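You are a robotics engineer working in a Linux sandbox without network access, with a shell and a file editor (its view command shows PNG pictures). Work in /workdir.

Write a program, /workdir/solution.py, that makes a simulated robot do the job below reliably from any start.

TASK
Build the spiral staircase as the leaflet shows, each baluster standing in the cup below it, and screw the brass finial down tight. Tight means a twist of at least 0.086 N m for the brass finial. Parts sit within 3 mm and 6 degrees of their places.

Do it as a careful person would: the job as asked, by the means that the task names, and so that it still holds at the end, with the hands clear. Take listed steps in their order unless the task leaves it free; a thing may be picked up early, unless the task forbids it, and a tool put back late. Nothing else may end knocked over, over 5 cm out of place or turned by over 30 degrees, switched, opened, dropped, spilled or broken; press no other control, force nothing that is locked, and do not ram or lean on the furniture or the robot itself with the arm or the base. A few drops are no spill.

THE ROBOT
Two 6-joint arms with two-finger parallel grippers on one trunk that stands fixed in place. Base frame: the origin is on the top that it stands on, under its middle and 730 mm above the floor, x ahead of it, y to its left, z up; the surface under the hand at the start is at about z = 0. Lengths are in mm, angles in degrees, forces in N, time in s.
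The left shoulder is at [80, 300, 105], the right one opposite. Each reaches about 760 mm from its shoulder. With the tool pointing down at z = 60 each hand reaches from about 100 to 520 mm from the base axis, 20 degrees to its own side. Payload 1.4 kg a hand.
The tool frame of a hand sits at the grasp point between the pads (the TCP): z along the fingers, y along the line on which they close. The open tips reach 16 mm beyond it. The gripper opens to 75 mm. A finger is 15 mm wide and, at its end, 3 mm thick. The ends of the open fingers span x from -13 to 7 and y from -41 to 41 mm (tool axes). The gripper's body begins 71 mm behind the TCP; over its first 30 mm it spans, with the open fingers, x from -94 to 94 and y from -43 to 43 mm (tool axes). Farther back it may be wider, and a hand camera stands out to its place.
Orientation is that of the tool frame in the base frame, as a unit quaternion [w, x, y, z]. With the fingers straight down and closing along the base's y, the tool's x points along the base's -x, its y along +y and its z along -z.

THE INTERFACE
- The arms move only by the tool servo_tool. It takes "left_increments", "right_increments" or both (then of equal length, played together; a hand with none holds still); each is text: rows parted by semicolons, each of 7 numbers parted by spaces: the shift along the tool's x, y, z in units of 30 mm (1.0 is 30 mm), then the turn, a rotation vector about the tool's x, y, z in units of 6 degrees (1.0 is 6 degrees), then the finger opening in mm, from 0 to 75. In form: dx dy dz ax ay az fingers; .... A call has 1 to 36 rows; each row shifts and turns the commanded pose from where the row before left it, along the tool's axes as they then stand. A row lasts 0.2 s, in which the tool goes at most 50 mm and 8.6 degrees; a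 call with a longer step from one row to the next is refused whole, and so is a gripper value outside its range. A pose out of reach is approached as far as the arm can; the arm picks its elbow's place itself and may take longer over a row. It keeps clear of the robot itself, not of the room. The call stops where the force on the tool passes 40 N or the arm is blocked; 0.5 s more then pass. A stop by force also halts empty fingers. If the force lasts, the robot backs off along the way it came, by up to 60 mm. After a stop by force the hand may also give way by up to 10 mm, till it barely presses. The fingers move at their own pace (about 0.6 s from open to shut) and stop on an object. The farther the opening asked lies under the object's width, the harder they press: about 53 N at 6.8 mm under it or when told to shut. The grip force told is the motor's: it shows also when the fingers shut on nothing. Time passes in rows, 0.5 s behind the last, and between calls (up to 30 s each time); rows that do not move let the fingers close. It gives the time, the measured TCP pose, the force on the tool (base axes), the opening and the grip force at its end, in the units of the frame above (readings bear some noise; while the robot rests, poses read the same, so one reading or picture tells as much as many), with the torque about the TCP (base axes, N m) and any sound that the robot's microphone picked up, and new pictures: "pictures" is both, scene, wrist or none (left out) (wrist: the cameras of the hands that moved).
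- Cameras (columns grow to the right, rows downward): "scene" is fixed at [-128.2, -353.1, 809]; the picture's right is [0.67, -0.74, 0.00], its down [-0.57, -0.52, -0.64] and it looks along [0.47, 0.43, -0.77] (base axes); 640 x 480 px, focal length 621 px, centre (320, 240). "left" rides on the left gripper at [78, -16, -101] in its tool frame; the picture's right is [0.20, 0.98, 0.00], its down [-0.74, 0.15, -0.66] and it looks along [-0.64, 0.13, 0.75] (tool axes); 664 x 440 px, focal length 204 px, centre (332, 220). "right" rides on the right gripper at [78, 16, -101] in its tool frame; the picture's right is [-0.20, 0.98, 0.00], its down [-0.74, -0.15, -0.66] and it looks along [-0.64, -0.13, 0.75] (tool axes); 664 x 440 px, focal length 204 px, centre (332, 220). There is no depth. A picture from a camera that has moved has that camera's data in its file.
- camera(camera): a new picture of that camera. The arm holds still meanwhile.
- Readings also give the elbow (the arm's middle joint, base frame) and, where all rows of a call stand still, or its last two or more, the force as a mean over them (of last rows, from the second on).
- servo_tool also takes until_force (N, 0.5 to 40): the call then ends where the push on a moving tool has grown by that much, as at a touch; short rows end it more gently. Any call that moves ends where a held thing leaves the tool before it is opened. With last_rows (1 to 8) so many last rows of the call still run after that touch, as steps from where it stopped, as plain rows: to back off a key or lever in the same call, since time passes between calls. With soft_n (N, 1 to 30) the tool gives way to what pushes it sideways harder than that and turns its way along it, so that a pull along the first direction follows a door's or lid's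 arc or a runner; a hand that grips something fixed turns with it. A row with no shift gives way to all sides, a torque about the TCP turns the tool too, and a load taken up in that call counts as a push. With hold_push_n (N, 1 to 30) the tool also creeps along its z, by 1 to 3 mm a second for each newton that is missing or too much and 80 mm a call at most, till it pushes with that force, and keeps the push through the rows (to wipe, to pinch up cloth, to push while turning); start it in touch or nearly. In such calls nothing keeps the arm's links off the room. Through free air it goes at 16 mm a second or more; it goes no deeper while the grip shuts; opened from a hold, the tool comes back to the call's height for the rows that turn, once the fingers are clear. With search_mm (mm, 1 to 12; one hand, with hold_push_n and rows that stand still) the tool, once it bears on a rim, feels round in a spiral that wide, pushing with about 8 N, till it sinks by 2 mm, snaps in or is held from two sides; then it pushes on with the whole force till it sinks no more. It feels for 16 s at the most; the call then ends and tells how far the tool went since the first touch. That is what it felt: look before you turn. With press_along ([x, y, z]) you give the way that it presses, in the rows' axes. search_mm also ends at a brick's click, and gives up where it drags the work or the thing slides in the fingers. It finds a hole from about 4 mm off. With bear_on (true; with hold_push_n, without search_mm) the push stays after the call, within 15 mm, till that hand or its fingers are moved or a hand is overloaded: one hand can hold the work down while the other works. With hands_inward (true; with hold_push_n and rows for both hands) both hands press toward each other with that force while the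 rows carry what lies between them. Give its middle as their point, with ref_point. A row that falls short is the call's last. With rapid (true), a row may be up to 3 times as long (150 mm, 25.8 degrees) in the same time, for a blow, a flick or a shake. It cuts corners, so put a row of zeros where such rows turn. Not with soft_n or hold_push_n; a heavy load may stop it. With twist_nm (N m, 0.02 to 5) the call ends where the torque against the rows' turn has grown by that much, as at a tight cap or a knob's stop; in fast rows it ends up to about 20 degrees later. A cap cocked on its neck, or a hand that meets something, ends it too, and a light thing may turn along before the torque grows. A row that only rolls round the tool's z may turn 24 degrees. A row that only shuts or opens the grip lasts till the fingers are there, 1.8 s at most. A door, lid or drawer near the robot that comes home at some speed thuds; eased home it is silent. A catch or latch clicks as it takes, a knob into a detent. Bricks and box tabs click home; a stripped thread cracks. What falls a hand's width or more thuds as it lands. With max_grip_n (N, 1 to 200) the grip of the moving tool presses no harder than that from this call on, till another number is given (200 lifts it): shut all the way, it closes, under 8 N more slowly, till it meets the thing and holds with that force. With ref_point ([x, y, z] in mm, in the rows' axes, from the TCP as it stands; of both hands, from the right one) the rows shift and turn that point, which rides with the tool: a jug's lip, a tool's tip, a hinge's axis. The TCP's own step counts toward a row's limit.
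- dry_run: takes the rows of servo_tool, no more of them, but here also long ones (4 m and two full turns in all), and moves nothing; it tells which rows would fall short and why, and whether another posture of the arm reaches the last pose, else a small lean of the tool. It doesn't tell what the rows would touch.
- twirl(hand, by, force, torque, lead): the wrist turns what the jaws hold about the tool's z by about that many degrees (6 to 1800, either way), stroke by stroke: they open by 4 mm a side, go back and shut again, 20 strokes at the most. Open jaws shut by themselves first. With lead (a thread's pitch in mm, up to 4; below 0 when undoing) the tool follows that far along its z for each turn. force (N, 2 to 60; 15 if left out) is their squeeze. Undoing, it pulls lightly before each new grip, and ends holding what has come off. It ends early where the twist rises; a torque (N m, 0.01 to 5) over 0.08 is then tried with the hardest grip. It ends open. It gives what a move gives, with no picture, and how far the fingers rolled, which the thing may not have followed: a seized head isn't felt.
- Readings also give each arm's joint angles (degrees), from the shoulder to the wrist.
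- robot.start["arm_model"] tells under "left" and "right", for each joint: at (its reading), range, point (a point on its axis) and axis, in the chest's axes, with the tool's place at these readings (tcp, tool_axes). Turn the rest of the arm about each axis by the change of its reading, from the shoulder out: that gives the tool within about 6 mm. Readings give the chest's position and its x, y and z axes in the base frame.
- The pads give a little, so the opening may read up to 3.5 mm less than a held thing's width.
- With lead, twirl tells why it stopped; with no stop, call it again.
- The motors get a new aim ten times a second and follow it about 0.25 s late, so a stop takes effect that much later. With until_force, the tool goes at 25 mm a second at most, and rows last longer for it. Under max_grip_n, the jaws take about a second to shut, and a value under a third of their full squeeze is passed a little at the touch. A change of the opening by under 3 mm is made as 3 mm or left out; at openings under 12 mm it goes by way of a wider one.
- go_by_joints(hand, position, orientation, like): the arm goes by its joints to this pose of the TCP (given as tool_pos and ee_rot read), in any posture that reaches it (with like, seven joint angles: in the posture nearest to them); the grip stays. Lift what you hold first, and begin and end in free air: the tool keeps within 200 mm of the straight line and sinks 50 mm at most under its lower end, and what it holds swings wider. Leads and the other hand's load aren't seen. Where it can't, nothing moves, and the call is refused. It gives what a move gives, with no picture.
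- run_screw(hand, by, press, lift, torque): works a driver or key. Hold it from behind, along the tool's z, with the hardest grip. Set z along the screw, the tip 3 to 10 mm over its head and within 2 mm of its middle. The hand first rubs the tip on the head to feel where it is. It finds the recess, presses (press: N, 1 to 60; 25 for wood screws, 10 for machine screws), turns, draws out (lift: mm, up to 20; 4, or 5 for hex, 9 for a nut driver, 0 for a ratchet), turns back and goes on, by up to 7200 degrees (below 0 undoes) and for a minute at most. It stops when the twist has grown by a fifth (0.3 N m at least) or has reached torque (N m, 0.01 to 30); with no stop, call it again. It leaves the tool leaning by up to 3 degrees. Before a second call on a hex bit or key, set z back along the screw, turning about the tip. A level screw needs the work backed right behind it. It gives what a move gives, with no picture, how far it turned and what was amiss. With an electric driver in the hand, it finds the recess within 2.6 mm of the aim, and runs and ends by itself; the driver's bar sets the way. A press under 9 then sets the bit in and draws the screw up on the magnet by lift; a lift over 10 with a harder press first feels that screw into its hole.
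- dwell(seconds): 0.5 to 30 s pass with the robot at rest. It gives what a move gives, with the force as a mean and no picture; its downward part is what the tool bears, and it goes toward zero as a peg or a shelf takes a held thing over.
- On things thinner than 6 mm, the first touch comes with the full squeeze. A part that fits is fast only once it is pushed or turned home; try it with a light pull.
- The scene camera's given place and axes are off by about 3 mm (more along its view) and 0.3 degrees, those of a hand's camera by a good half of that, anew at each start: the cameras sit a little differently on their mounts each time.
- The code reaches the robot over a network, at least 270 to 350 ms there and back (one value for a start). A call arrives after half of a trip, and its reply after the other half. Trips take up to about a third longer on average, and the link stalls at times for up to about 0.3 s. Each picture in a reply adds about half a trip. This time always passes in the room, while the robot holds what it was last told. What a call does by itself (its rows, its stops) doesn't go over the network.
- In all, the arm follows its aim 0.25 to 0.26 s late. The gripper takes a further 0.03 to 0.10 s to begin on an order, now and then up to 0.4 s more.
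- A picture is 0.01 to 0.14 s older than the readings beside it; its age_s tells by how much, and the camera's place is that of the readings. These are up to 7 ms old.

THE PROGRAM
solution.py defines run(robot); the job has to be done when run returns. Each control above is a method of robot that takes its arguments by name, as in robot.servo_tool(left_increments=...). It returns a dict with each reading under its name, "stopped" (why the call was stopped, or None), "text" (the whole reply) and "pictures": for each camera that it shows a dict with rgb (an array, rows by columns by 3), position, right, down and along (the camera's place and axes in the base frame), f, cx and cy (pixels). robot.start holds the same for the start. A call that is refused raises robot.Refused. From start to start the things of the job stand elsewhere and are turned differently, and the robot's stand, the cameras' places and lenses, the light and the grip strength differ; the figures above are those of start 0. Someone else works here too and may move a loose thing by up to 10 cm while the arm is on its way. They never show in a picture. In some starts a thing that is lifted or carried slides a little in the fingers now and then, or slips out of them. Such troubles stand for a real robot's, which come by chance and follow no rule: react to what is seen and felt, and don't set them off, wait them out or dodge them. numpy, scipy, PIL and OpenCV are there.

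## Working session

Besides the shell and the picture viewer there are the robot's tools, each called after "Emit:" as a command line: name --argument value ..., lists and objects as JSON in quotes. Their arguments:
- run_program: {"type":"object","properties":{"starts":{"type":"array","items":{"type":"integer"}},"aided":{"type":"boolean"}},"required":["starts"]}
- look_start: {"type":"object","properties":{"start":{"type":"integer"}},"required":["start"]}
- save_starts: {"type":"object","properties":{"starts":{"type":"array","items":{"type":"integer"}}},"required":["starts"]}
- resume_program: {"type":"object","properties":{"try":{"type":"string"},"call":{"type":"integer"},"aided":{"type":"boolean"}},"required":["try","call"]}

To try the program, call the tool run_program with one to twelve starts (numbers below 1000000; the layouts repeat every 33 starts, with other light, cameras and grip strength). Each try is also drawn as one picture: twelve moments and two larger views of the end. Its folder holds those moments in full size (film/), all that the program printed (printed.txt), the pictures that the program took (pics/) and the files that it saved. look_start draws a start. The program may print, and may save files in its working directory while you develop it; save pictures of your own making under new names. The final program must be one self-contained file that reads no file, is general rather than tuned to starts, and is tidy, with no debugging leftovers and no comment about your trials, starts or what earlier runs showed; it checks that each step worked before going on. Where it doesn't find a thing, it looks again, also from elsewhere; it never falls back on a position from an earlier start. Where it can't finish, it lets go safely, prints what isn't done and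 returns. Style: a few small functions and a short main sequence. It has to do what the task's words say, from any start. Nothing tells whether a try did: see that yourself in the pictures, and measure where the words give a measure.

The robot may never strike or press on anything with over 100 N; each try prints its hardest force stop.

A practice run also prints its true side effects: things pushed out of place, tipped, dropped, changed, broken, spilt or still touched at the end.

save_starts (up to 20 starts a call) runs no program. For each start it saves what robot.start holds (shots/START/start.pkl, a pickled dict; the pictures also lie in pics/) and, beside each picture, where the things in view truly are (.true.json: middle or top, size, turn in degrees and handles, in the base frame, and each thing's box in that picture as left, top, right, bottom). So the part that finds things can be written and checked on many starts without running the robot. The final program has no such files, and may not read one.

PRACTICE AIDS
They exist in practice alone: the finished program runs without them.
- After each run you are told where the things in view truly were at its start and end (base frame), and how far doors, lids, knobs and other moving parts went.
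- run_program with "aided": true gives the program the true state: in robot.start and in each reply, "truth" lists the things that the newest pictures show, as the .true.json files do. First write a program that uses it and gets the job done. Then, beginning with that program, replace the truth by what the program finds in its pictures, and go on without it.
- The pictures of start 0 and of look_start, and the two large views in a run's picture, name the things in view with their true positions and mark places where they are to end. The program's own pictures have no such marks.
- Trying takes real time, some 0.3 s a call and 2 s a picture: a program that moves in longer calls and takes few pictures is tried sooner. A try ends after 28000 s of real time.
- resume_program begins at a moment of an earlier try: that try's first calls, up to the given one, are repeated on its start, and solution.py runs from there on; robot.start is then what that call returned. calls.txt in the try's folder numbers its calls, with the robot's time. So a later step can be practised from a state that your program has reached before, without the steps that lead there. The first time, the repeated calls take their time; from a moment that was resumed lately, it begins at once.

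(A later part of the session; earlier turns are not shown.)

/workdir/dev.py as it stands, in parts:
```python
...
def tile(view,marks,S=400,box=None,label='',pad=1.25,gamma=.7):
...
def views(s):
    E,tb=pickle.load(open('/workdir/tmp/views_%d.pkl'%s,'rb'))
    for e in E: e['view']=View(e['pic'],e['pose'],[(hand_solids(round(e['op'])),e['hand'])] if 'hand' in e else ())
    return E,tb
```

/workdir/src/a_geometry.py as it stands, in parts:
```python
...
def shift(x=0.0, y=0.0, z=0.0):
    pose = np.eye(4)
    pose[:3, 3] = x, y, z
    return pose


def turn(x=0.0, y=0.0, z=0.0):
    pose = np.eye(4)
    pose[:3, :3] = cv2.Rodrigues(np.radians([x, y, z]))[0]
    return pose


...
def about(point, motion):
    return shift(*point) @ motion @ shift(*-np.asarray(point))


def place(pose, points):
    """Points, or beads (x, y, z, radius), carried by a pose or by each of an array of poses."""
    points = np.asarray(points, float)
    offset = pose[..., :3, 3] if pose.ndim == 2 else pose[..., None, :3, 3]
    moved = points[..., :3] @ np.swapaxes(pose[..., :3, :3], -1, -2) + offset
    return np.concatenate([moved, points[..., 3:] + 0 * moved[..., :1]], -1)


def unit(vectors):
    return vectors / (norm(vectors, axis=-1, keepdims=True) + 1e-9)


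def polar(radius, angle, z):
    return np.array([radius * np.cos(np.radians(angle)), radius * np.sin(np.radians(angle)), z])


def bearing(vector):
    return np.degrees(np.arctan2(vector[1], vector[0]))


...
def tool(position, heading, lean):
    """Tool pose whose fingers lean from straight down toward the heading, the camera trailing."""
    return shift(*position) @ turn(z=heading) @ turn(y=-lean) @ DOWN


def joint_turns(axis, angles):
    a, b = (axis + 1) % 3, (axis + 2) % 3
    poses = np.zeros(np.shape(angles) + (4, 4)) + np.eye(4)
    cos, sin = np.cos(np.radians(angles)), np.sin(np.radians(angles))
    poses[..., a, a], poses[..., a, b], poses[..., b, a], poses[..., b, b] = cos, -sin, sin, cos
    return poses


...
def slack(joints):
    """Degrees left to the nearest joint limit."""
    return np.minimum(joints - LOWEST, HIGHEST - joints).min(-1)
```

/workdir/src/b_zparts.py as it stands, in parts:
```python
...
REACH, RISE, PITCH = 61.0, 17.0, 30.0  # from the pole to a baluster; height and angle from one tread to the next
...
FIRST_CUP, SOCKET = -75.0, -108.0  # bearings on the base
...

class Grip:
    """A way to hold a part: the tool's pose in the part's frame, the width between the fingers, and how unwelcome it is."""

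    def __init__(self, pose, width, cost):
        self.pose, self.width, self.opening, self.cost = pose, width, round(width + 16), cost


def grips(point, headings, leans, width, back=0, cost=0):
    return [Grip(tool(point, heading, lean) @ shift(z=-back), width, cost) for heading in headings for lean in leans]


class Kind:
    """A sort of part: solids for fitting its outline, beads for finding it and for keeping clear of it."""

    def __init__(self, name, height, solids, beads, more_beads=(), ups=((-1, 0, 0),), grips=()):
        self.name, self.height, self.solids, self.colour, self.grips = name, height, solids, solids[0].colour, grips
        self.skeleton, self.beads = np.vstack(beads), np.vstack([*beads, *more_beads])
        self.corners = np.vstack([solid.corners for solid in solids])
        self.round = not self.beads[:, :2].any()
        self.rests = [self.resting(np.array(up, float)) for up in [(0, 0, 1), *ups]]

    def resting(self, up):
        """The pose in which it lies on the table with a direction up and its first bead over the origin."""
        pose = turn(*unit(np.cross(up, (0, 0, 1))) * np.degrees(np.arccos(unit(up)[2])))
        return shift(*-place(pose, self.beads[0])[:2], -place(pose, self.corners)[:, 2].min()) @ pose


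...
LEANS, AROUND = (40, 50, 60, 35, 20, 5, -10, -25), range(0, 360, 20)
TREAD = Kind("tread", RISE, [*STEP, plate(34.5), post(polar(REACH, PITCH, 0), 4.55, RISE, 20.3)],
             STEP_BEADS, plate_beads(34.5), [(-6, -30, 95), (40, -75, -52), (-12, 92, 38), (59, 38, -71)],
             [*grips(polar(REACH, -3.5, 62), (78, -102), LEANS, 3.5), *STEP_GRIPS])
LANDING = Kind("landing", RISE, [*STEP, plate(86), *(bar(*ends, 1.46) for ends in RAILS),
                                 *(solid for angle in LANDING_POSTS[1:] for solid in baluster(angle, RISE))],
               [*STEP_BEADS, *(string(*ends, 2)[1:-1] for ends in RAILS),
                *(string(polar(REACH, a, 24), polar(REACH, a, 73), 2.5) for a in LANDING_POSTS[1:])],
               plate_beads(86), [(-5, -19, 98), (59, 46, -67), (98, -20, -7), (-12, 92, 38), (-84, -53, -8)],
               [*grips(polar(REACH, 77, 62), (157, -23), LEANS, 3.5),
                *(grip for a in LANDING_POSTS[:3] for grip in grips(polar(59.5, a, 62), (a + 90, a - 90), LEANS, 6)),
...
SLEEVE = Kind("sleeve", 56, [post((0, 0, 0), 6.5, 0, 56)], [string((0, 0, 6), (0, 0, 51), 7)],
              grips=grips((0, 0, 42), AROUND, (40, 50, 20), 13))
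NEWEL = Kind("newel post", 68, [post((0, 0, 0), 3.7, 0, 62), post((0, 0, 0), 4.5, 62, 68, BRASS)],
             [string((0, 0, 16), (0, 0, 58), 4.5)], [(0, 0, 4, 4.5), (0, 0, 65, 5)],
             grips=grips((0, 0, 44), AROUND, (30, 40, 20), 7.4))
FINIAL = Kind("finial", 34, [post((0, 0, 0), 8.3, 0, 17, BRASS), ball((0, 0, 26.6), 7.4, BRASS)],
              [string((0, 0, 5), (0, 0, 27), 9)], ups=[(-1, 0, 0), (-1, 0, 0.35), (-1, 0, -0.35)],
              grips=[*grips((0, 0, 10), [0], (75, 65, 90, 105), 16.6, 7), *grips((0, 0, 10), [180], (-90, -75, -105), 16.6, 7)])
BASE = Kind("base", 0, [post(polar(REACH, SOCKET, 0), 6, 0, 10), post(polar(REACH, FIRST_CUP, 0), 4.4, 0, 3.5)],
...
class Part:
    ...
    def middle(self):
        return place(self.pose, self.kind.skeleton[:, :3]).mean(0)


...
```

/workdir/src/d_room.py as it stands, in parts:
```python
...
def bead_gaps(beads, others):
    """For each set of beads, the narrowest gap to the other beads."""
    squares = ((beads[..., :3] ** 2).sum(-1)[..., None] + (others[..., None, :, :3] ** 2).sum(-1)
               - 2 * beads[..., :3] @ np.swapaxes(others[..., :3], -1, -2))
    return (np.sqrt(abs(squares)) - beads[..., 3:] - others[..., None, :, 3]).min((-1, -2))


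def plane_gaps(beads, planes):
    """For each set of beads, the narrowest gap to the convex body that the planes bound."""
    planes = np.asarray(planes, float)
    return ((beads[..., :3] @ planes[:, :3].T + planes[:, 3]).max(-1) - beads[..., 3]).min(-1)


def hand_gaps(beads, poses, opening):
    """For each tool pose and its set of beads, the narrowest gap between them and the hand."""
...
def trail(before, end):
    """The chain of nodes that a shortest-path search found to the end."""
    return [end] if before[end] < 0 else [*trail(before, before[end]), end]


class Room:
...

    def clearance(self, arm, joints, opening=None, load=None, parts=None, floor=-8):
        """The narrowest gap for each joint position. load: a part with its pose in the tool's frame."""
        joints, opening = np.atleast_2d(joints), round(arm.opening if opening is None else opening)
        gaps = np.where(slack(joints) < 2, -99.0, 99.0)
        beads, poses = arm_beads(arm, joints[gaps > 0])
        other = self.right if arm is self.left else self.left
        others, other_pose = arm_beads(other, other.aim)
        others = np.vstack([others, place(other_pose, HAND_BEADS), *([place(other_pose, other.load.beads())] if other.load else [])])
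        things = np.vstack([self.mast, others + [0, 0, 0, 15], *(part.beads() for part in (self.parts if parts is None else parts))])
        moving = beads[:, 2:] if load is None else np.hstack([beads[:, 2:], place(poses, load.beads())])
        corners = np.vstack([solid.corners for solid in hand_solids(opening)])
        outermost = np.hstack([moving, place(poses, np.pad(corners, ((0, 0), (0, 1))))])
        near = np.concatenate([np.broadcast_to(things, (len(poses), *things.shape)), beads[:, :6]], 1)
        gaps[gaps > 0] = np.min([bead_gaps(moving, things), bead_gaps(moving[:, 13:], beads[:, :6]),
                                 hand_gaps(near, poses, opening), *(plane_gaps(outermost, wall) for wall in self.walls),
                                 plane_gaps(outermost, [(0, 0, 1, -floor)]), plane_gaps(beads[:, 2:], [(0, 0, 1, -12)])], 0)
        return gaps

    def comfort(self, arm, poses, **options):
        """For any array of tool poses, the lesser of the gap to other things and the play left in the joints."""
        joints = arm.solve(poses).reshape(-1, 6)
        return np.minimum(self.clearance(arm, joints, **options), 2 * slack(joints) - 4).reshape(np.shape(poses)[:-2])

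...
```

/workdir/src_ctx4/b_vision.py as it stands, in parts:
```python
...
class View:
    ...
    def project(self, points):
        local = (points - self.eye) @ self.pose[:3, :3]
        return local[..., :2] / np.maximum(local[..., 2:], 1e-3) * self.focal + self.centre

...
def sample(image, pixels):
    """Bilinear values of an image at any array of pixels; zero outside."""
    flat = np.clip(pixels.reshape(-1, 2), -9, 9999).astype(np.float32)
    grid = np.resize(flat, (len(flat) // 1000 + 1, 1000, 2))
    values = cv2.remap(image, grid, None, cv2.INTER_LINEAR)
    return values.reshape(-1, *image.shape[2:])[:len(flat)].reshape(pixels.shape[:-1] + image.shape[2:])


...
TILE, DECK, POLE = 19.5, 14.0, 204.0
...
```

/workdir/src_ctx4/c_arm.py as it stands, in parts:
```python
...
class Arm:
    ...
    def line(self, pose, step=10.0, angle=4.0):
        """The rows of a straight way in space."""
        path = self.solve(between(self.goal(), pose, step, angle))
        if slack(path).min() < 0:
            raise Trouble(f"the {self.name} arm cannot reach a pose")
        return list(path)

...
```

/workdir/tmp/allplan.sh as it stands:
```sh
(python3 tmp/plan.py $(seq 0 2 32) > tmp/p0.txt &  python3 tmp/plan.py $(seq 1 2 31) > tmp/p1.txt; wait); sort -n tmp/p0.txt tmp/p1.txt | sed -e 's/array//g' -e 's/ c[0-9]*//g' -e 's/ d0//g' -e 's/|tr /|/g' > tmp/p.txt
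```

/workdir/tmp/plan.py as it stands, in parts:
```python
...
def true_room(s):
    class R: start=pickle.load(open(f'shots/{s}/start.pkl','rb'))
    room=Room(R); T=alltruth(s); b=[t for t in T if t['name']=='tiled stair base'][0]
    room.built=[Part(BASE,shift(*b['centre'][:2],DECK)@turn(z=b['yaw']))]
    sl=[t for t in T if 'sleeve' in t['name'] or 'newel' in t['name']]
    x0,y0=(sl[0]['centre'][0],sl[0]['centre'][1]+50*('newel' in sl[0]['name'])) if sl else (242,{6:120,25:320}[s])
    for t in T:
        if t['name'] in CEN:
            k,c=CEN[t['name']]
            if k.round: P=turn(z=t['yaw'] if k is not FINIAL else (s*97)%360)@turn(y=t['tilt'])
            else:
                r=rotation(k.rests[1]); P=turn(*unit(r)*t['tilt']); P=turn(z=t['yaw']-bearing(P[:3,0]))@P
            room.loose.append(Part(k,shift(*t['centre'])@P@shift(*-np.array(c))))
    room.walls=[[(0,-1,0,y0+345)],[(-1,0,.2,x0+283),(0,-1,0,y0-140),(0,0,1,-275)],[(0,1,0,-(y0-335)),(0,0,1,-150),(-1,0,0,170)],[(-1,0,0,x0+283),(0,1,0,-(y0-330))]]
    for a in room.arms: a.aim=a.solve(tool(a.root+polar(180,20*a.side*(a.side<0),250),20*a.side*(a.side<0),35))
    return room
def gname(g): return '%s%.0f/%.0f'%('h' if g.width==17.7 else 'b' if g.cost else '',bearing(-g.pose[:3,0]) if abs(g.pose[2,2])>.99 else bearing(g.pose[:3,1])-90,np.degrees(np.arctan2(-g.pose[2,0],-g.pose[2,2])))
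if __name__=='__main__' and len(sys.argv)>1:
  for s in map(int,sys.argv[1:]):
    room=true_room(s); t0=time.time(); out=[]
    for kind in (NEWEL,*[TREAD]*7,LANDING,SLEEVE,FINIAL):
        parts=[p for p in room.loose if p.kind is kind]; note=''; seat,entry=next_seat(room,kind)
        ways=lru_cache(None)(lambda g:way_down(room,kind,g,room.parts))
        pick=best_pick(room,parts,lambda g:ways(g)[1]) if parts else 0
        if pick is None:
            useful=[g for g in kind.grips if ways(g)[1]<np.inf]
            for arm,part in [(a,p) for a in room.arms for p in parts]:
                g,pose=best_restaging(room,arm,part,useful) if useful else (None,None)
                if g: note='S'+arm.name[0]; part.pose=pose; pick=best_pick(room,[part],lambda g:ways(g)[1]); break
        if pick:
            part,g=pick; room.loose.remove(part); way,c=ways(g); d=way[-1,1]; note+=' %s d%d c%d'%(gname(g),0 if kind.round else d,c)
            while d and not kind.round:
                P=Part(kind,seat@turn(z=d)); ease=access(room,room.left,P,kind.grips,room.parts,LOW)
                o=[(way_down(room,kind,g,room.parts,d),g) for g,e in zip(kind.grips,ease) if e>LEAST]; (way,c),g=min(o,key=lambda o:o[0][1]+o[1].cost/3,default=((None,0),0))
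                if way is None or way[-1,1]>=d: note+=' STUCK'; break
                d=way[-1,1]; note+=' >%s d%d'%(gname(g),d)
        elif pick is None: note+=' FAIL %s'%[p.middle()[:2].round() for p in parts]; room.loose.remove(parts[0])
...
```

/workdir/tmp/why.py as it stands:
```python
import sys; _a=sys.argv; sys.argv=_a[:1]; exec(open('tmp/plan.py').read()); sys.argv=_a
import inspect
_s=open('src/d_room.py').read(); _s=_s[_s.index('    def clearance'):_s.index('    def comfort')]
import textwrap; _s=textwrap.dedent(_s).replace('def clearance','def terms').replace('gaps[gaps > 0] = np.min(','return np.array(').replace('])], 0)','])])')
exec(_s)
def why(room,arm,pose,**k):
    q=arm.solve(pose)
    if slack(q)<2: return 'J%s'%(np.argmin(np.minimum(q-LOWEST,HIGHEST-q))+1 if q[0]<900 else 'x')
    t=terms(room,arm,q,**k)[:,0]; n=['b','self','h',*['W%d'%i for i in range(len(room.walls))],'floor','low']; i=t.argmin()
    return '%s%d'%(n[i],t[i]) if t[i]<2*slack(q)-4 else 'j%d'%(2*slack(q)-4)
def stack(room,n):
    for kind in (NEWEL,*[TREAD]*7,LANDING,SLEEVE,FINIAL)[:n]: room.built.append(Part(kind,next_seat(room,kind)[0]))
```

View /workdir/tmp/a.png

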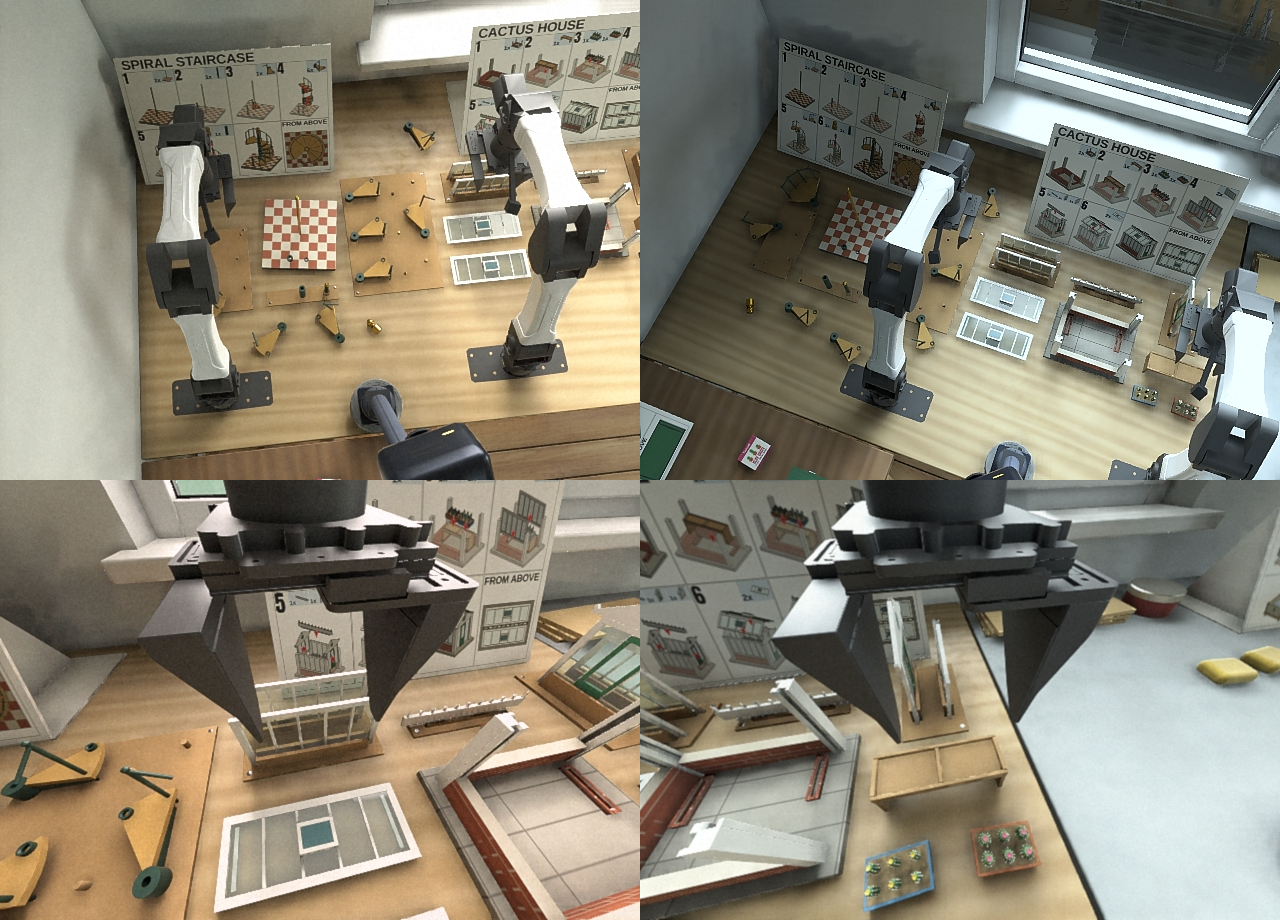

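```bash
cd /workdir && python3 - <<'E'
p='src/b_zparts.py'; s=open(p).read()
a=s.index('class Grip:'); b=s.index('class Kind:')
s=s[:a]+'''class Grip:
    """A way to take a part: the tool's pose in the part's frame, the part's width there, and how unwelcome it is.

    A slanted grip turns the part as the fingers close, and so ends as its `held` one."""

    def __init__(self, pose, width, cost, held=None):
        self.pose, self.width, self.cost, self.held = pose, width, cost, held or self
        self.opening = round(width + (28 if held else 16))


def grips(point, headings, leans, width, back=0, cost=0, slant=None):
    square = [Grip(tool(point, heading, lean) @ shift(z=-back), width, cost) for heading in headings for lean in leans]
    return square + [Grip(about(point, turn(*side * np.array(slant))) @ grip.pose, width, cost + 50, grip)
                     for grip in square if slant for side in (-1, -0.5, 0.5, 1)]


'''+s[b:]
s=s.replace("(78, -102), LEANS, 3.5)","(78, -102), LEANS, 3.5, slant=(0, 0, 36))").replace("(157, -23), LEANS, 3.5)","(157, -23), LEANS, 3.5, slant=(0, 0, 36))")
s=s.replace("grips=[*grips((0, 0, 10), [0], (75, 65, 90, 105), 16.6, 7), *grips((0, 0, 10), [180], (-90, -75, -105), 16.6, 7)])",
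"""grips=[*grips((0, 0, 10), [0], range(45, 136, 15), 16.6, back=7, slant=(36, 0, 0)),
                     *grips((0, 0, 10), [180], range(-135, -44, 15), 16.6, back=7, cost=20, slant=(36, 0, 0))])""")
open(p,'w').write(s)
E
cat > src/g_plan.py <<'E'
# ---------------------------------------------------------------- choosing grips and ways

LEAST, STANDOFF = 3.0, 36.0  # the narrowest gap allowed; how far from a grip the hand begins and ends
HOVER, LOW = 12.0, 7.0  # heights of a held part over an entry and over its seat
TURNS = np.arange(-150.0, 261, 5)  # by which a part on the pole may stand ahead of its place


def backed(poses, distance):
    """Tool poses drawn back and up."""
    poses = np.array(poses)
    poses[..., :3, 3] += distance * unit([0, 0, 1] - poses[..., :3, 2])
    return poses


def without(parts, part):
    return [other for other in parts if other is not part]


def strain(comfort):
    return np.where(comfort > LEAST, (np.maximum(14 - comfort, 0) / 2.5) ** 2, np.inf)


@lru_cache(maxsize=None)
def fits_round(kind, grip):
    """Whether the open hand gets to a grip without touching the part itself."""
    poses = np.array([backed(grip.pose, d) for d in np.linspace(0, STANDOFF, 4)])
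    return hand_gaps(np.tile(kind.beads, (4, 1, 1)), poses, grip.opening).min() > 2.5


def access(room, arm, kind, poses, choices, others, lift=45.0):
    """The cost of getting to a part and lifting it, for each of its poses and each of some grips."""
    costs = np.full((len(poses), len(choices)), np.inf)
    for opening in {grip.opening for grip in choices}:
        same = np.array([grip.opening == opening and fits_round(kind, grip) for grip in choices])
        tools = np.array(poses)[:, None] @ np.array([grip.pose for grip in choices])[same]
        coming = room.comfort(arm, [backed(tools, d) for d in np.linspace(0, STANDOFF, 4)], opening=opening, parts=others)
        going = room.comfort(arm, [shift(z=h) @ tools for h in (lift / 2, lift)], opening=opening - 10, parts=others)
        costs[:, same] = strain(np.vstack([coming, going]).min(0))
    return costs + [grip.cost for grip in choices]


class Plan:
    """The ways in which the left hand can bring the next part to its seat."""

    def __init__(self, room, kind, others):
        self.room, self.kind, self.others, self.ways = room, kind, others, {}
        self.seat, self.entry = room.next_seat(kind)
        self.grips = [grip for grip in kind.grips if grip.held is grip]
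        self.release = access(room, room.left, kind, self.seat @ joint_turns(2, TURNS), self.grips, others, LOW)
        self.remaining = np.where(kind.round | (TURNS == 0), 0, np.inf)  # the cost of seating a part that rests at a turn
        self.regrasps = {}
        home = np.searchsorted(TURNS, 0)
        for here in np.flatnonzero((TURNS >= 10) & (TURNS <= 200) & (not kind.round)):
            worst = np.maximum.accumulate(self.release[here:home - 1:-1])[:0:-1]
            costs = worst + self.remaining[home:here, None] + 30
            there, grip = np.unravel_index(costs.argmin(), costs.shape)
            self.remaining[here] = costs.min()
            if costs.min() < np.inf:
                self.regrasps[TURNS[here]] = self.grips[grip], TURNS[home + there]

    def way_down(self, grip):
        """The cost and the (height, turn) steps of the best way from over the entry to just over the seat."""
        if grip not in self.ways:
            self.ways[grip] = self.search(grip, self.release[:, self.grips.index(grip)] + self.remaining)
        return self.ways[grip]

    def search(self, grip, endings):
        heights = np.linspace(LOW, self.entry + HOVER, int(self.entry / 12) + 2)
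        steps = np.stack(np.meshgrid(heights, TURNS, indexing="ij"), -1).reshape(-1, 2)
        if not self.kind.round:  # low down, the rail has to stay ahead of the baluster before it
            steps = steps[(abs(steps[:, 1] - 103) < 100) | (steps[:, 0] > 62) | (steps == [LOW, 0]).all(1)]
        if endings.min() < np.inf:
            poses = self.seat @ joint_turns(2, steps[:, 1])
            poses[:, :3, 3] += steps[:, :1] * self.seat[:3, 2]
            strains = strain(self.room.comfort(self.room.left, poses @ grip.pose, opening=grip.opening - 10, parts=self.others))
            steps, strains = steps[strains < np.inf], strains[strains < np.inf]
        if endings.min() == np.inf or not (steps[:, 0] == heights[-1]).any():
            return np.inf, None
        apart, top = abs(steps[:, None] - steps) / [12, 5], steps[:, 0] == heights[-1]
        lengths = (apart < 1.4).all(2) * (norm(apart, axis=2) * (1 + strains) / 10 + (top * strains)[:, None])
        lengths, before, _ = dijkstra(lengths, indices=np.flatnonzero(top), return_predecessors=True, min_only=True)
        costs = np.where(steps[:, 0] == LOW, lengths + endings[np.searchsorted(TURNS, steps[:, 1])], np.inf)
        return costs.min(), steps[trail(before, costs.argmin())]

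    def taking(self, poses, others, dead_end=np.inf):
        """The cost of the whole step for each pose of a loose part and each of its grips."""
        costs = access(self.room, self.room.left, self.kind, poses, self.kind.grips, others)
        return costs + [min(self.way_down(grip.held)[0], dead_end) if column.min() < np.inf else 0
                        for grip, column in zip(self.kind.grips, costs.T)]

    def best_pick(self, parts):
        """The loose part to take next and the grip for it, or None."""
        costs = np.vstack([self.taking([part.pose], without(self.others, part)) for part in parts])
        part, grip = np.unravel_index(costs.argmin(), costs.shape)
        return (parts[part], self.kind.grips[grip]) if costs.min() < np.inf else None

    def best_restaging(self, arm, part):
        """The cost, grip and new resting pose of the best way for an arm to put a part within the left hand's means."""
        kind, others, best = self.kind, without(self.others, part), (np.inf, None, None)
        first = access(self.room, arm, kind, [part.pose], kind.grips, others)[0]
        choices = [kind.grips[i] for i in np.argsort(first)[:min(12, (first < np.inf).sum())]]
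        rest = shift(*-place(kind.rests[1], kind.skeleton[:, :3]).mean(0)[:2]) @ kind.rests[1]
        for tried, spot in enumerate(free_spots(self.room, others) if choices else ()):
            poses = shift(*spot) @ joint_turns(2, np.arange(0, 360, 20)) @ rest
            costs = access(self.room, arm, kind, poses, [grip.held for grip in choices], others) + np.sort(first)[:len(choices)]
            poses, costs = poses[costs.min(1) < np.inf], costs[costs.min(1) < np.inf]
            if len(poses):
                costs += self.taking(poses, others, dead_end=300).min(1)[:, None]
                pose, grip = np.unravel_index(costs.argmin(), costs.shape)
                best = min(best, (costs.min(), choices[grip], poses[pose]), key=lambda option: option[0])
            if best[0] < first.min() + 15 * tried:
                break
        return best


def free_spots(room, others):
    """Places on the table just in front of the robot, the roomiest first."""
    spots = np.array([(x, y, 0) for x in (130, 170) for y in range(-200, 641, 40)], float)
    beads = np.c_[spots + [0, 0, 40], np.full(len(spots), 55)][:, None]
    gaps = np.min([bead_gaps(beads, np.vstack([room.mast, *(part.beads() for part in others)])),
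                   *(plane_gaps(beads, wall) for wall in room.walls), norm(spots - room.left.root, axis=1) - 170], 0)
    return spots[np.argsort(-gaps)[:(gaps > 0).sum()]]


E
python3 - <<'E'
p='/workdir/src/d_room.py'; s=open(p).read()
s=s.replace('''    def clearance(self''','''    def next_seat(self, kind):
        """Where the next part belongs, and how far above that it meets the socket or the pole."""
        below = self.built[-1]
        if kind is NEWEL:
            return self.base @ shift(*polar(REACH, SOCKET, 0)), 10.0
        seat = self.base @ turn(z=FIRST_CUP) if below.kind is NEWEL else below.pose @ shift(z=below.kind.height) @ turn(z=PITCH)
        return seat, POLE - (inv(self.base) @ seat)[2, 3]

    def clearance(self''')
s=s.replace('''        gaps = np.where(slack(joints) < 2, -99.0, 99.0)
''','''        gaps = np.where(slack(joints) < 2, -99.0, 99.0)
        if not (gaps > 0).any():
            return gaps
''')
open(p,'w').write(s)
p='/workdir/tmp/plan.py'; s=open(p).read()
a=s.index("    room.walls="); b=s.index("    for a in room.arms")
s=s[:a]+"    e=y0-322; room.walls=[[(0,-1,0,y0+345)],[(-1,0,.2,x0+283),(0,-1,0,y0-140),(0,0,1,-275)],[(0,1,0,-(e-15)),(0,0,1,-88),(-1,0,0,x0+160)],[(-1,0,.2,x0+283),(0,1,0,-(e-25))],[(0,1,0,-e),(0,0,1,-20),(-1,0,0,x0-30)],[(0,1,0,-(e-150)),(0,0,1,-155),(-1,0,0,x0-30)]]\n"+s[b:]
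a=s.index("if __name__")
s=s[:a].replace("def gname(g): return ","def gname(g): return '~'*(g.held is not g)+gname0(g.held)\ndef gname0(g): return ")+'''if __name__=='__main__' and len(sys.argv)>1:
  for s in map(int,sys.argv[1:]):
    room=true_room(s); t0=time.time(); out=[]
    for kind in (NEWEL,*[TREAD]*7,LANDING,SLEEVE,FINIAL):
        parts=[p for p in room.loose if p.kind is kind]; note=''; pick=0
        for i in range(3*bool(parts)):
            plan=Plan(room,kind,room.parts); pick=plan.best_pick(parts)
            if pick: break
            (c,g,pose),arm,part=min([(plan.best_restaging(a,p),a,p) for a in room.arms for p in parts],key=lambda o:o[0][0])
            if not g: break
            note+=' S%s(%s)'%(arm.name[0],gname(g)); part.pose=pose
        if pick:
            part,g=pick; room.loose.remove(part); c,way=plan.way_down(g.held); d=0 if kind.round else way[-1,1]; note+=' %s d%d c%d'%(gname(g),d,c)
            while d: g,d=plan.regrasps[d]; note+='>%s d%d'%(gname(g),d)
        elif pick is None: note+=' FAIL %s'%[p.middle()[:2].round() for p in parts]; room.loose.remove(parts[0])
        else: note+=' -'
        room.built.append(Part(kind,room.next_seat(kind)[0])); out.append(kind.name[:2]+note)
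    print(s,round(time.time()-t0),'|'.join(out),flush=True)
'''
open(p,'w').write(s)
p='/workdir/tmp/why.py'; s=open(p).read()
s=s.replace("next_seat(room,kind)","room.next_seat(kind)"); open(p,'w').write(s)
E
export OMP_NUM_THREADS=1 OPENBLAS_NUM_THREADS=1; sh tmp/allplan.sh; cut -c1-260 tmp/p.txt
```

```text
Still running in the background as job /tmp/bash_jobs.1000/8c85eeabfcac (pid 4984).
```

```bash
cd /workdir && sort -n tmp/p0.txt tmp/p1.txt | sed -e 's/array//g' -e 's/ c[0-9]*//g' -e 's/ d0//g' -e 's/|tr /|/g' | cut -c1-260
```

```text
0 43 ne -260/40|78/35|78/50|78/50|78/50|-102/35 d105>b-65/50|~78/60 d195>b-155/50 d75>b-80/58|Sr(h-30/20) -102/40|la 90/35 d165>-203/50 d60>-90/35|sl 20/50|fi Sl(0/120) 0/90
1 48 ne -200/30|78/35|-102/35|78/50 d175>78/5 d130>-102/20|78/35 d120>b-140/50|~78/60 d100>b-155/50|Sl(-102/-25) -102/35|FAIL [([154., 241.])]|la -63/40 d195>-23/50 d125>90/60 d10>-203/40|sl 80/50|fi Sl(0/120) 0/90
2 44 ne -180/40|78/60 d115>78/5|78/50|78/40|78/35|78/35|~78/40|Sl(h-15/20) -102/35 d95>b-65/58|la -36/40|sl 60/50|fi 0/60
3 44 ne -160/40|-102/35|78/40|78/60|78/35|~78/50|~78/50|Sl(78/5) -102/35 d110>b-65/58|la -63/35|sl -160/50|fi 0/75
4 92 ne 20/40|78/35|78/50|78/50|78/50|78/50|-102/35 d105>b-65/50|Sl(h-150/-0) -102/35 d75>b-80/58|la -63/40|sl 20/50|fi Sl(~b-180/-90) Sl(0/90) Sl(0/90) FAIL [([130.,  80.])]
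5 84 ne 80/40|-102/35|78/35|78/40|78/35|~78/50|Sl(78/5) 78/50|Sl(h-150/-20) Sl(78/40) Sl(78/40) FAIL [([130., 520.])]|la ~-23/50|sl 80/50|fi 0/90
6 31 ne -|78/35|78/50|78/50|78/50|~78/60|~-102/40 d65>b-80/58|FAIL [([633., -44.])]|la -90/35|sl -|fi 0/90
7 81 ne -240/40|78/35|78/50|78/35|~78/50|~78/60|-102/35 d90>b-80/58|-102/35 d60>-102/60|la -90/35|sl -260/50|fi Sl(0/105) Sl(0/90) Sl(0/90) FAIL [([130.,  80.])]
8 46 ne 0/40|78/35|78/50|78/35|78/40|b-65/50|Sr(h15/40) -102/35 d75>b-80/58|Sr(~78/60) -102/35|la -36/40|sl -20/50|fi ~0/90
9 57 ne -20/40|78/35|78/50|78/50|b-65/50 d45>78/50|Sl(-102/-25) 78/50|Sl(h-150/-0) -102/35 d90>b-65/58|FAIL [([ 562., -184.])]|la -243/35 d150>-203/40 d75>-90/35|sl 20/50|fi ~0/105
10 35 ne -20/40|78/35|78/50|78/50|78/50|78/60|~78/60 d200>b-155/50 d85>b-65/50|~78/50 d170>b-155/50 d60>-102/60|la -63/35|sl 0/50|fi 0/90
11 48 ne 0/40|78/35|78/50|78/50|78/50|-102/35 d115>b-65/50|Sl(78/-10) -102/35 d70>b-95/58|FAIL [([ 595., -166.])]|la -90/35|sl 20/50|fi ~0/90
12 108 ne 20/40|78/40 d60>-102/20|78/35 d30>78/-10|78/50 d30>78/20|~78/50|~78/35|Sl(-102/-25) 78/40|Sr(h0/40) 78/50|la Sl(90/35) -23/35|sl -240/50|fi Sr(0/90) Sl(0/90) Sl(0/90) FAIL [([130.,  80.])]
13 128 ne -260/40|78/35|78/50|78/50|~78/50|Sr(78/5) 78/60|Sr(-102/-10) -102/35 d90>b-80/58|Sl(h-150/-20) -102/35 d60>-102/60|la -63/40|sl 0/50|fi Sl(0/90) Sl(0/90) Sl(0/90) FAIL [([130.,  80.])]
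14 52 ne -20/40|78/35|78/50|78/50|78/40|Sr(78/20) 78/60|-102/40 d70>b-80/58|~-102/40 d40>-102/60|la -63/40|sl -240/50|fi 0/90
15 80 ne 0/40|78/35|78/50|78/50|78/40|~78/50|~-102/35 d100>b-65/50|~78/50 d175>b-155/50 d60>b-95/58|la -216/50 d85>-90/50|sl 20/50|fi Sl(0/105) Sl(0/90) Sl(0/90) FAIL [([130.,  80.])]
16 39 ne -260/40|78/35|78/50|78/50|~78/35|b-65/50|-102/40 d60>b-80/58|-102/40|la -203/40 d60>-90/35|sl 20/50|fi ~0/90
18 56 ne -220/20|78/35|78/50|78/35 d195>-102/5 d105>b-80/50|~78/50 d180>b-155/50 d125>-102/40|~78/35 d145>b-155/50 d25>-102/20|Sl(-102/5) -102/35|Sr(h30/20) -102/35|la -216/50|sl 20/50|fi Sl(0/105) 0/75
```

```bash
cd /workdir && kill -- -$(cat /tmp/bash_jobs.1000/8c85eeabfcac/pid); cat >> tmp/why.py <<'E'
def allwhy(s,xy,arm=0,n=4):
    room=true_room(s); p=min(room.loose,key=lambda p:norm(p.middle()[:2]-xy)); a=room.arms[arm]
    room.loose=[q for q in room.loose if q.kind.round and q is not p and p.kind is not FINIAL]
    G=[g for g in p.kind.grips if fits_round(p.kind,g)]
    e=np.array([room.comfort(a,[backed(p.pose@g.pose,b) for b in (0,36)]+[shift(z=45)@p.pose@g.pose],opening=g.opening).min() for g in G])
    print(s,p.kind.name,p.pose[:3,3].round(),bearing(p.pose[:3,0]).round(),p.pose[2,2].round(2),[(gname(G[i]),int(e[i]),[why(room,a,backed(p.pose@G[i].pose,b),opening=G[i].opening) for b in (0,36)]) for i in np.argsort(-e)[:n]])
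E
cat > tmp/t1.py <<'E'
exec(open('tmp/why.py').read())
for k in (TREAD,LANDING,FINIAL): print(k.name,len(k.grips),'unfit',' '.join(gname(g) for g in k.grips if not fits_round(k,g) and g.held is g), sum(not fits_round(k,g) for g in k.grips))
for s in (4,7,12):
  room=true_room(s); L=room.left; room.loose=[]; stack(room,10); seat,entry=room.next_seat(FINIAL); out=bearing(seat[:3,3]-L.root)
  for g in FINIAL.grips[1:4]:
    print(s,gname(g),' ; '.join(' '.join([why(room,L,shift(*seat[:3,3])@shift(z=h)@turn(z=out+d)@g.pose,opening=g.opening) for h in (0,24)]) for d in range(-60,61,20)))
for s,xy,a in [(1,(154,241),0),(6,(633,-44),1),(9,(562,-184),1),(11,(595,-166),1)]: allwhy(s,xy,a)
E
python3 tmp/t1.py | sed -e "s/np.float64//g" -e "s/'//g"
```

```text
tread 186 unfit b-185/50 b-185/58 b-170/50 b-170/58 b-125/50 b-125/58 b-110/50 b-110/58 b-35/50 h-30/-20 h-30/-0 h-15/-20 h-15/-0 h0/-20 h15/-20 h15/-0 h30/-20 h30/-0 h45/-20 h45/-0 h45/20 h45/40 h45/56 h45/62 h60/-20 h60/-0 h60/20 h60/40 h60/56 h60/62 h-210/40 h-210/56 h-210/62 h-195/40 h-195/56 h-195/62 h-180/40 h-180/56 h-180/62 h-165/40 h-165/56 h-165/62 h-150/40 h-150/56 h-150/62 h-135/-20 h-135/-0 h-135/20 h-135/40 h-135/56 h-135/62 h-120/-20 h-120/-0 h-120/20 h-120/40 h-120/56 h-120/62 68
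landing 234 unfit -23/-25 90/-10 90/-25 -90/60 -243/-10 -243/-25 -63/60 -63/-10 -63/-25 -216/60 -36/-10 -36/-25 b-185/50 b-185/58 b-170/50 b-170/58 b-155/50 b-155/58 b-140/50 b-140/58 b-125/50 b-125/58 b-110/50 b-110/58 b-95/50 b-95/58 b-80/50 b-80/58 b-65/50 b-65/58 b-50/50 b-50/58 b-35/50 b-35/58 h-30/-20 h-30/-0 h-30/20 h-30/40 h-30/56 h-30/62 h-15/-20 h-15/-0 h-15/20 h-15/40 h-15/56 h-15/62 h0/-20 h-0/-0 h0/20 h0/40 h0/56 h0/62 h15/-20 h15/-0 h15/20 h15/40 h15/56 h15/62 h30/-20 h30/-0 h30/20 h45/-20 h45/-0 h45/20 h45/40 h45/56 h45/62 h60/-20 h60/-0 h60/20 h60/40 h60/56 h60/62 h-210/-20 h150/-0 h-210/20 h-210/40 h-210/56 h-210/62 h-195/-20 h165/-0 h-195/20 h-195/40 h-195/56 h-195/62 h-180/-20 h180/-0 h-180/20 h-180/40 h-180/56 h-180/62 h-165/-20 h-165/-0 h-165/20 h-165/40 h-165/56 h-165/62 h-150/40 h-150/56 h-150/62 h-135/-20 h-135/-0 h-135/20 h-135/40 h-135/56 h-135/62 h-120/-20 h-120/-0 h-120/20 h-120/40 h-120/56 h-120/62 137
finial 70 unfit  10
4 0/60 h9 j6 ; h9 h12 ; h9 h12 ; h9 h12 ; h9 h12 ; h9 h12 ; h9 j6
4 0/75 h9 J4 ; h9 h13 ; h9 h13 ; h9 h13 ; h9 h13 ; h9 h13 ; h9 J4
4 0/90 J6 J6 ; h0 h14 ; h0 h13 ; h4 h14 ; h9 h13 ; h9 h14 ; J6 J6
7 0/60 h9 h12 ; h9 h12 ; h9 h12 ; h9 h12 ; h9 h12 ; h9 h12 ; h9 h12
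7 0/75 h9 h13 ; h9 h13 ; h9 h13 ; h9 h13 ; h9 h13 ; h9 h13 ; h9 h13
7 0/90 J5 J5 ; h0 h14 ; h0 h14 ; h0 h13 ; h6 h14 ; h9 h14 ; J5 J5
12 0/60 h9 h12 ; h9 h12 ; h9 h12 ; h9 h12 ; h9 h12 ; h9 h12 ; h9 h12
12 0/75 h9 h13 ; h9 h13 ; h9 h13 ; h9 h13 ; h9 h13 ; h9 h13 ; h9 h13
12 0/90 J5 J5 ; h9 h13 ; h9 h14 ; h9 h13 ; h9 h14 ; h9 h13 ; J5 J5
1 tread [153. 188.   4.] 80.0 0.96 [(h150/-0, -3, [h-3, h3]), (~-102/-25, -7, [self-7, self7]), (h-210/20, -8, [h-8, h-1]), (~-102/5, -8, [h-8, h-2])]
6 tread [665. -85.   4.] 119.0 0.96 [(~-102/35, -19, [W1-19, W1-17]), (~-102/50, -19, [W1-19, W11]), (~-102/40, -19, [W1-19, W1-17]), (~-102/50, -20, [W1-20, W1-17])]
9 tread [ 607. -156.    4.] -156.0 0.96 [(~78/60, 0, [W20, W210]), (~78/50, -1, [W2-1, W25]), (~78/60, -1, [W2-1, W26]), (~78/50, -7, [W3-7, W35])]
11 tread [ 619. -119.    4.] -126.0 0.96 [(~78/60, -13, [W3-13, W3-8]), (~78/60, -19, [W3-19, W3-18]), (~78/50, -22, [W3-22, W3-18]), (~78/50, -29, [W3-29, W3-25])]
```

```bash
cd /workdir && cat > tmp/t3.py <<'E'
exec(open('tmp/why.py').read())
ims=[]
for s in (6,1,26,31):
    E,tb=views(s); V=[e['view'] for e in E]; y0=round((tb[1,3]-120)/100)*100+120
    X,Y=np.meshgrid(np.arange(760,0,-2.5),np.arange(y0+420,y0-520,-2.5),indexing='ij'); P=np.dstack([X,Y,0*X])
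    num=0;den=0;col=0
    for v in V:
        u=v.project(P); w=sample(v.marks,u)[...,2]*np.minimum(300/norm(P-v.eye,axis=-1),1)**2*(v.focal/204)*((P-v.eye)@v.pose[:3,2]>10); c=sample(v.rgb,u)
        t=np.log((c[...,0]+8)/(c[...,2]+8)); num=num+w*t; den=den+w; col=col+w[...,None]*c
    t=num/(den+1e-3); a=np.ascontiguousarray(np.clip(col/(den[...,None]+1e-3)*1.3,0,255).astype('uint8')); b=np.ascontiguousarray(np.dstack([np.clip(t*300+30,0,255)]*3).astype('uint8'))
    print(s,np.percentile(t[den>.3],[10,25,50,75]))
    for im in (a,b):
        for x in (400,500,600,700): cv2.line(im,(0,int((760-x)/2.5)),(8,int((760-x)/2.5)),(255,0,0),1); cv2.putText(im,str(x),(9,int((760-x)/2.5)+3),0,.3,(255,0,0),1)
        for y in range(-400,401,100): c=int((420-y)/2.5); cv2.line(im,(c,0),(c,8),(255,0,0),1); cv2.putText(im,str(y),(c-10,18),0,.3,(255,0,0),1)
    ims+=[a,b]
Image.fromarray(np.vstack([np.hstack(ims[i:i+2]) for i in range(0,8,2)])).resize((1000,1617)).save('tmp/a.png')
E
python3 tmp/t3.py
```

```text
6 [0.08 0.18 0.33 0.44]
1 [0.1  0.2  0.4  0.46]
26 [0.1  0.19 0.34 0.47]
31 [0.11 0.21 0.35 0.45]
```

View /workdir/tmp/a.png

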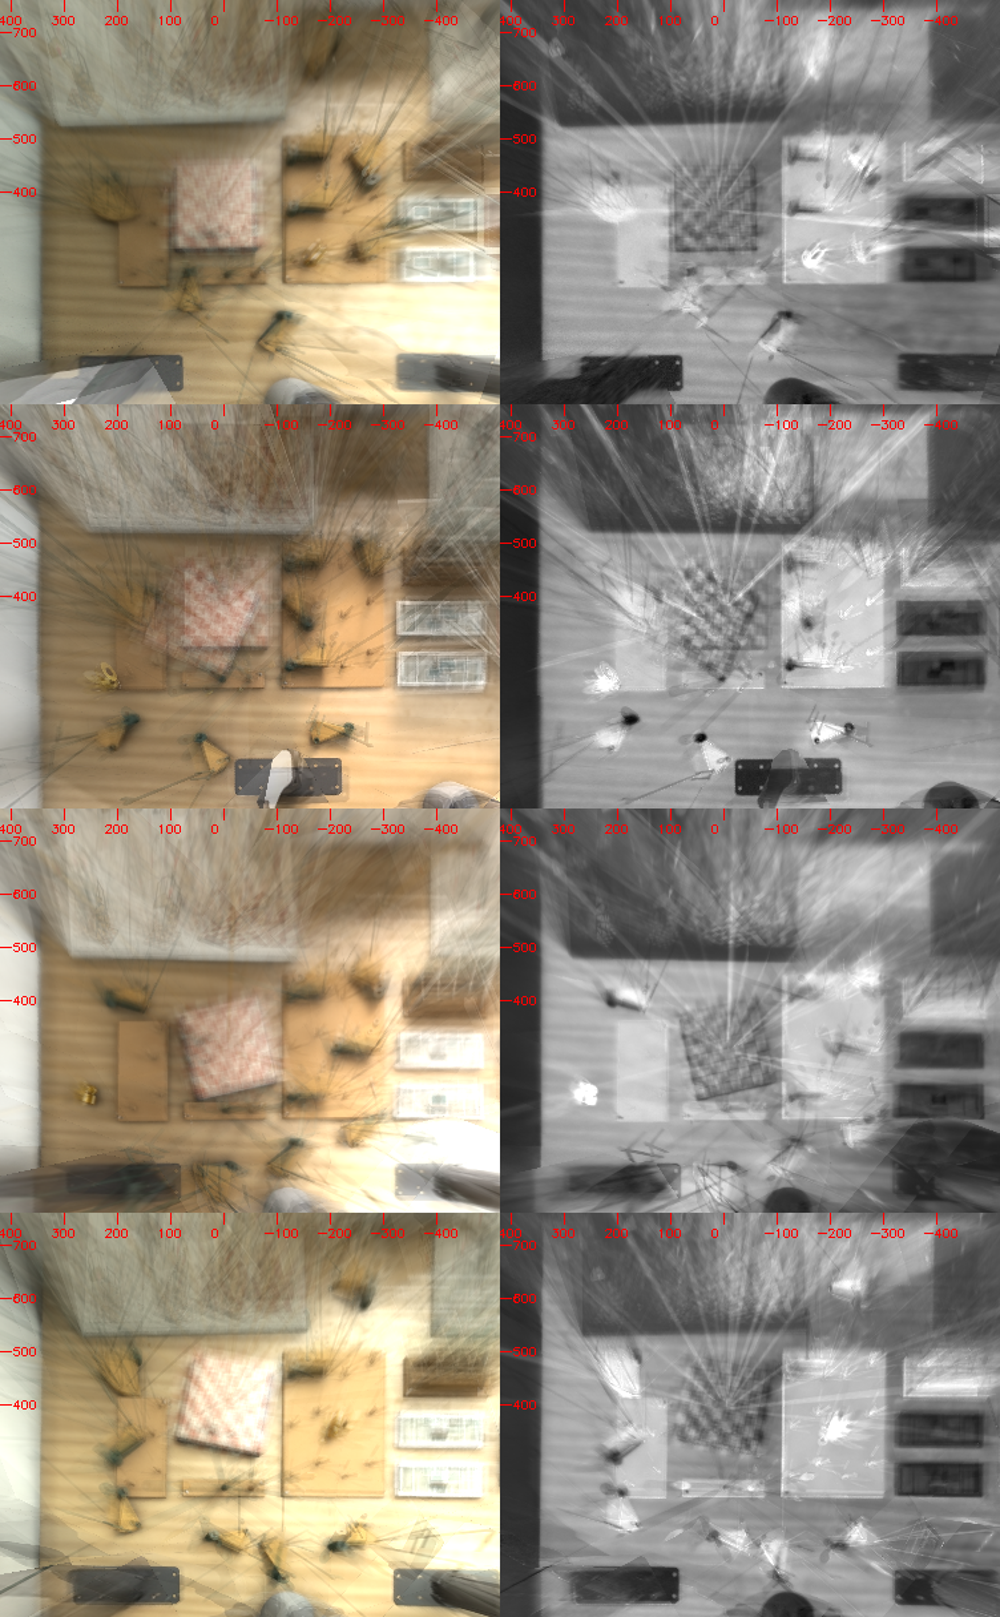

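```bash
cd /workdir
ls exp*.py; cat exp13.py | cut -c1-240; echo ------; cat exp14.py | cut -c1-240; tail -25 runs/023_start26/printed.txt | cut -c1-200
```

```text
exp1.py
exp10.py
exp11.py
exp12.py
exp13.py
exp14.py
exp15.py
exp16.py
exp2.py
exp3.py
exp4.py
exp5.py
exp6.py
exp7.py
exp8.py
exp9.py
expbase.py
explib.py
def test(robot):
    L,R=restore(robot,ST['arms']); base,held,axis=ST['base'],ST['held'],ST['axis']+[2,2,0]; P=place(base,[0,0,POLE]); out=bearing(ST['base'][:3,3]-[60,300,0])
    def tell(tag):
        r=L.reply; v=R.look(); keep(tag,v,T=L.pose()@held)
        print(tag,'lag',(L.pose()-L.goal())[:3,3],'%.1f'%rotation(L.pose()@inv(L.goal()))[2],'w',L.width(),r['left_gripper_force'],'t',r['left_ft_torque'],r['left_contact_force'],[(t['centre'][:2],t['yaw']) for n in ('finial','base') for t 
    at=lambda a,z: shift(axis[0],axis[1],z)@turn(z=out+a)@tool([0,0,10],0,75)@shift(z=-7)
    arc=lambda a,b,z: list(L.solve([at(x,z) for x in np.linspace(a,b,int(abs(a-b)/7)+2)[1:]])); a=-57
    L.aim=L.solve(at(-57,206)); axis=axis+[1,1,0]
    L.settle(arc(a,2,211)); tell('open'); L.grip(0,200); L.settle([L.solve(at(2,207))]); tell('shut'); a=2
    for i in range(8):
        L.tremble(arc(a,a-7,207)); a-=7; tell(a)
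    L.grip(34); L.settle(); tell('open')
    state(robot,L,R,base=base,held=held,axis=axis)
------
def test(robot):
    L,R=restore(robot,ST['arms']); base,held,axis=ST['base'],ST['held'],ST['axis']+[2,2,0]; out=bearing(ST['base'][:3,3]-[60,300,0])
    def tell(tag,pic=False):
        r=L.reply
        if pic: v=R.look(); print('     ',[(t['centre'][:2],t['yaw']) for n in ('finial','base') for t in things(robot.truth,n)])
        print(tag,'lag',(L.pose()-L.goal())[:3,3],'%.1f'%rotation(L.pose()@inv(L.goal()))[2],'t',r['left_ft_torque'],r['left_contact_force'])
    at=lambda a,z: shift(axis[0],axis[1],z)@turn(z=out+a)@tool([0,0,10],0,75)@shift(z=-7)
    arc=lambda a,b,z: list(L.solve([at(x,z) for x in np.linspace(a,b,int(abs(a-b)/5)+2)[1:]])); a=-57
    def ahead(path):
        d=np.gradient(np.array([L.aim,*path]),axis=0)[1:]; return list(path+np.clip(d/.3,-1,1)*FRICTION*.8)
    L.aim=L.solve(at(-57,206)); axis=axis+[1,1,0]
    for f in (0,200,20):
        L.settle(arc(a,2,211)); a=2
        if f: L.grip(0,f)
        for i in range(3):
            L.follow(ahead(np.array(arc(a,a-15,209)))); a-=15; tell('grip %d %d'%(f,a),i==2)
        L.grip(34)
    for f,tw in ((0,.05),(200,.09),(200,.15),(200,.3)):
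        L.settle(arc(a,2,211)); a=2
        if f: L.grip(0,f)
        L.follow(ahead(np.array(arc(a,-43,209))),twist_nm=tw); a=wrap(bearing(L.pose()[:3,2])-out); tell('tw %d %.2f %d'%(f,tw,a),True)
        L.grip(34); L.anchor()
grip 0 -13 lag [ 4.67  1.76 -7.94] 1.2 t [-0.05, -0.02, 0.1] [-3.4, -1.2, -4.0]
grip 0 -28 lag [ 6.18  2.98 -6.43] 2.0 t [-0.02, -0.04, 0.07] [-2.3, -2.0, -3.7]
      [([309.0, 128.0], 115.0), ([309.0, 128.0], -178.0)]
grip 0 -43 lag [ 5.56  2.37 -6.25] 1.3 t [0.08, -0.01, 0.08] [-3.6, -3.3, -2.3]
grip 200 -13 lag [ 1.   -0.21 -4.37] 0.7 t [0.1, -0.12, 0.37] [-5.0, -2.0, 0.4]
grip 200 -28 lag [ 0.97 -0.79 -4.61] 0.5 t [0.15, -0.23, 0.3] [-5.6, -2.6, -0.3]
      [([306.0, 131.0], 112.0), ([306.0, 131.0], 180.0)]
grip 200 -43 lag [ 0.06 -0.63 -6.32] 0.5 t [0.13, -0.24, 0.21] [-5.5, -3.5, 0.5]
grip 20 -13 lag [ 1.24 -0.41 -4.03] 0.6 t [-0.04, -0.02, 0.21] [-2.6, -2.6, -0.2]
grip 20 -28 lag [-0.36 -2.15 -5.84] 0.0 t [-0.01, -0.07, 0.22] [-3.1, -5.2, 0.4]
      [([304.0, 133.0], 111.0), ([304.0, 133.0], 178.0)]
grip 20 -43 lag [-3.82 -3.28 -7.63] -0.8 t [0.05, -0.12, 0.05] [-4.5, -5.5, 0.4]
      [([304.0, 133.0], 111.0), ([304.0, 133.0], 178.0)]
tw 0 0.05 -42 lag [ 3.22  1.9  -5.9 ] 1.1 t [0.06, -0.02, 0.09] [-3.4, -4.1, -3.8]
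  !! 28 servo_tool stopped in row 3 (left hand): the torque grew by the amount asked; the commanded pose is now the measured one []
      [([304.0, 133.0], 111.0), ([304.0, 133.0], 178.0)]
tw 200 0.09 -8 lag [0. 0. 0.] 0.0 t [-0.12, -0.13, -0.14] [0.9, 2.9, 0.4]
  !! 34 servo_tool stopped in row 4 (left hand): the torque grew by the amount asked; the commanded pose is now the measured one []
      [([304.0, 133.0], 111.0), ([304.0, 133.0], 178.0)]
tw 200 0.15 -9 lag [0. 0. 0.] 0.0 t [-0.08, -0.14, -0.2] [0.7, 3.0, 1.0]
  !! 40 servo_tool stopped in row 6 (left hand): the torque grew by the amount asked; the commanded pose is now the measured one []
      [([303.0, 135.0], 110.0), ([303.0, 135.0], 177.0)]
tw 200 0.30 -19 lag [0. 0. 0.] 0.0 t [-0.08, -0.15, -0.08] [2.0, 1.1, 2.2]
real s 66
```

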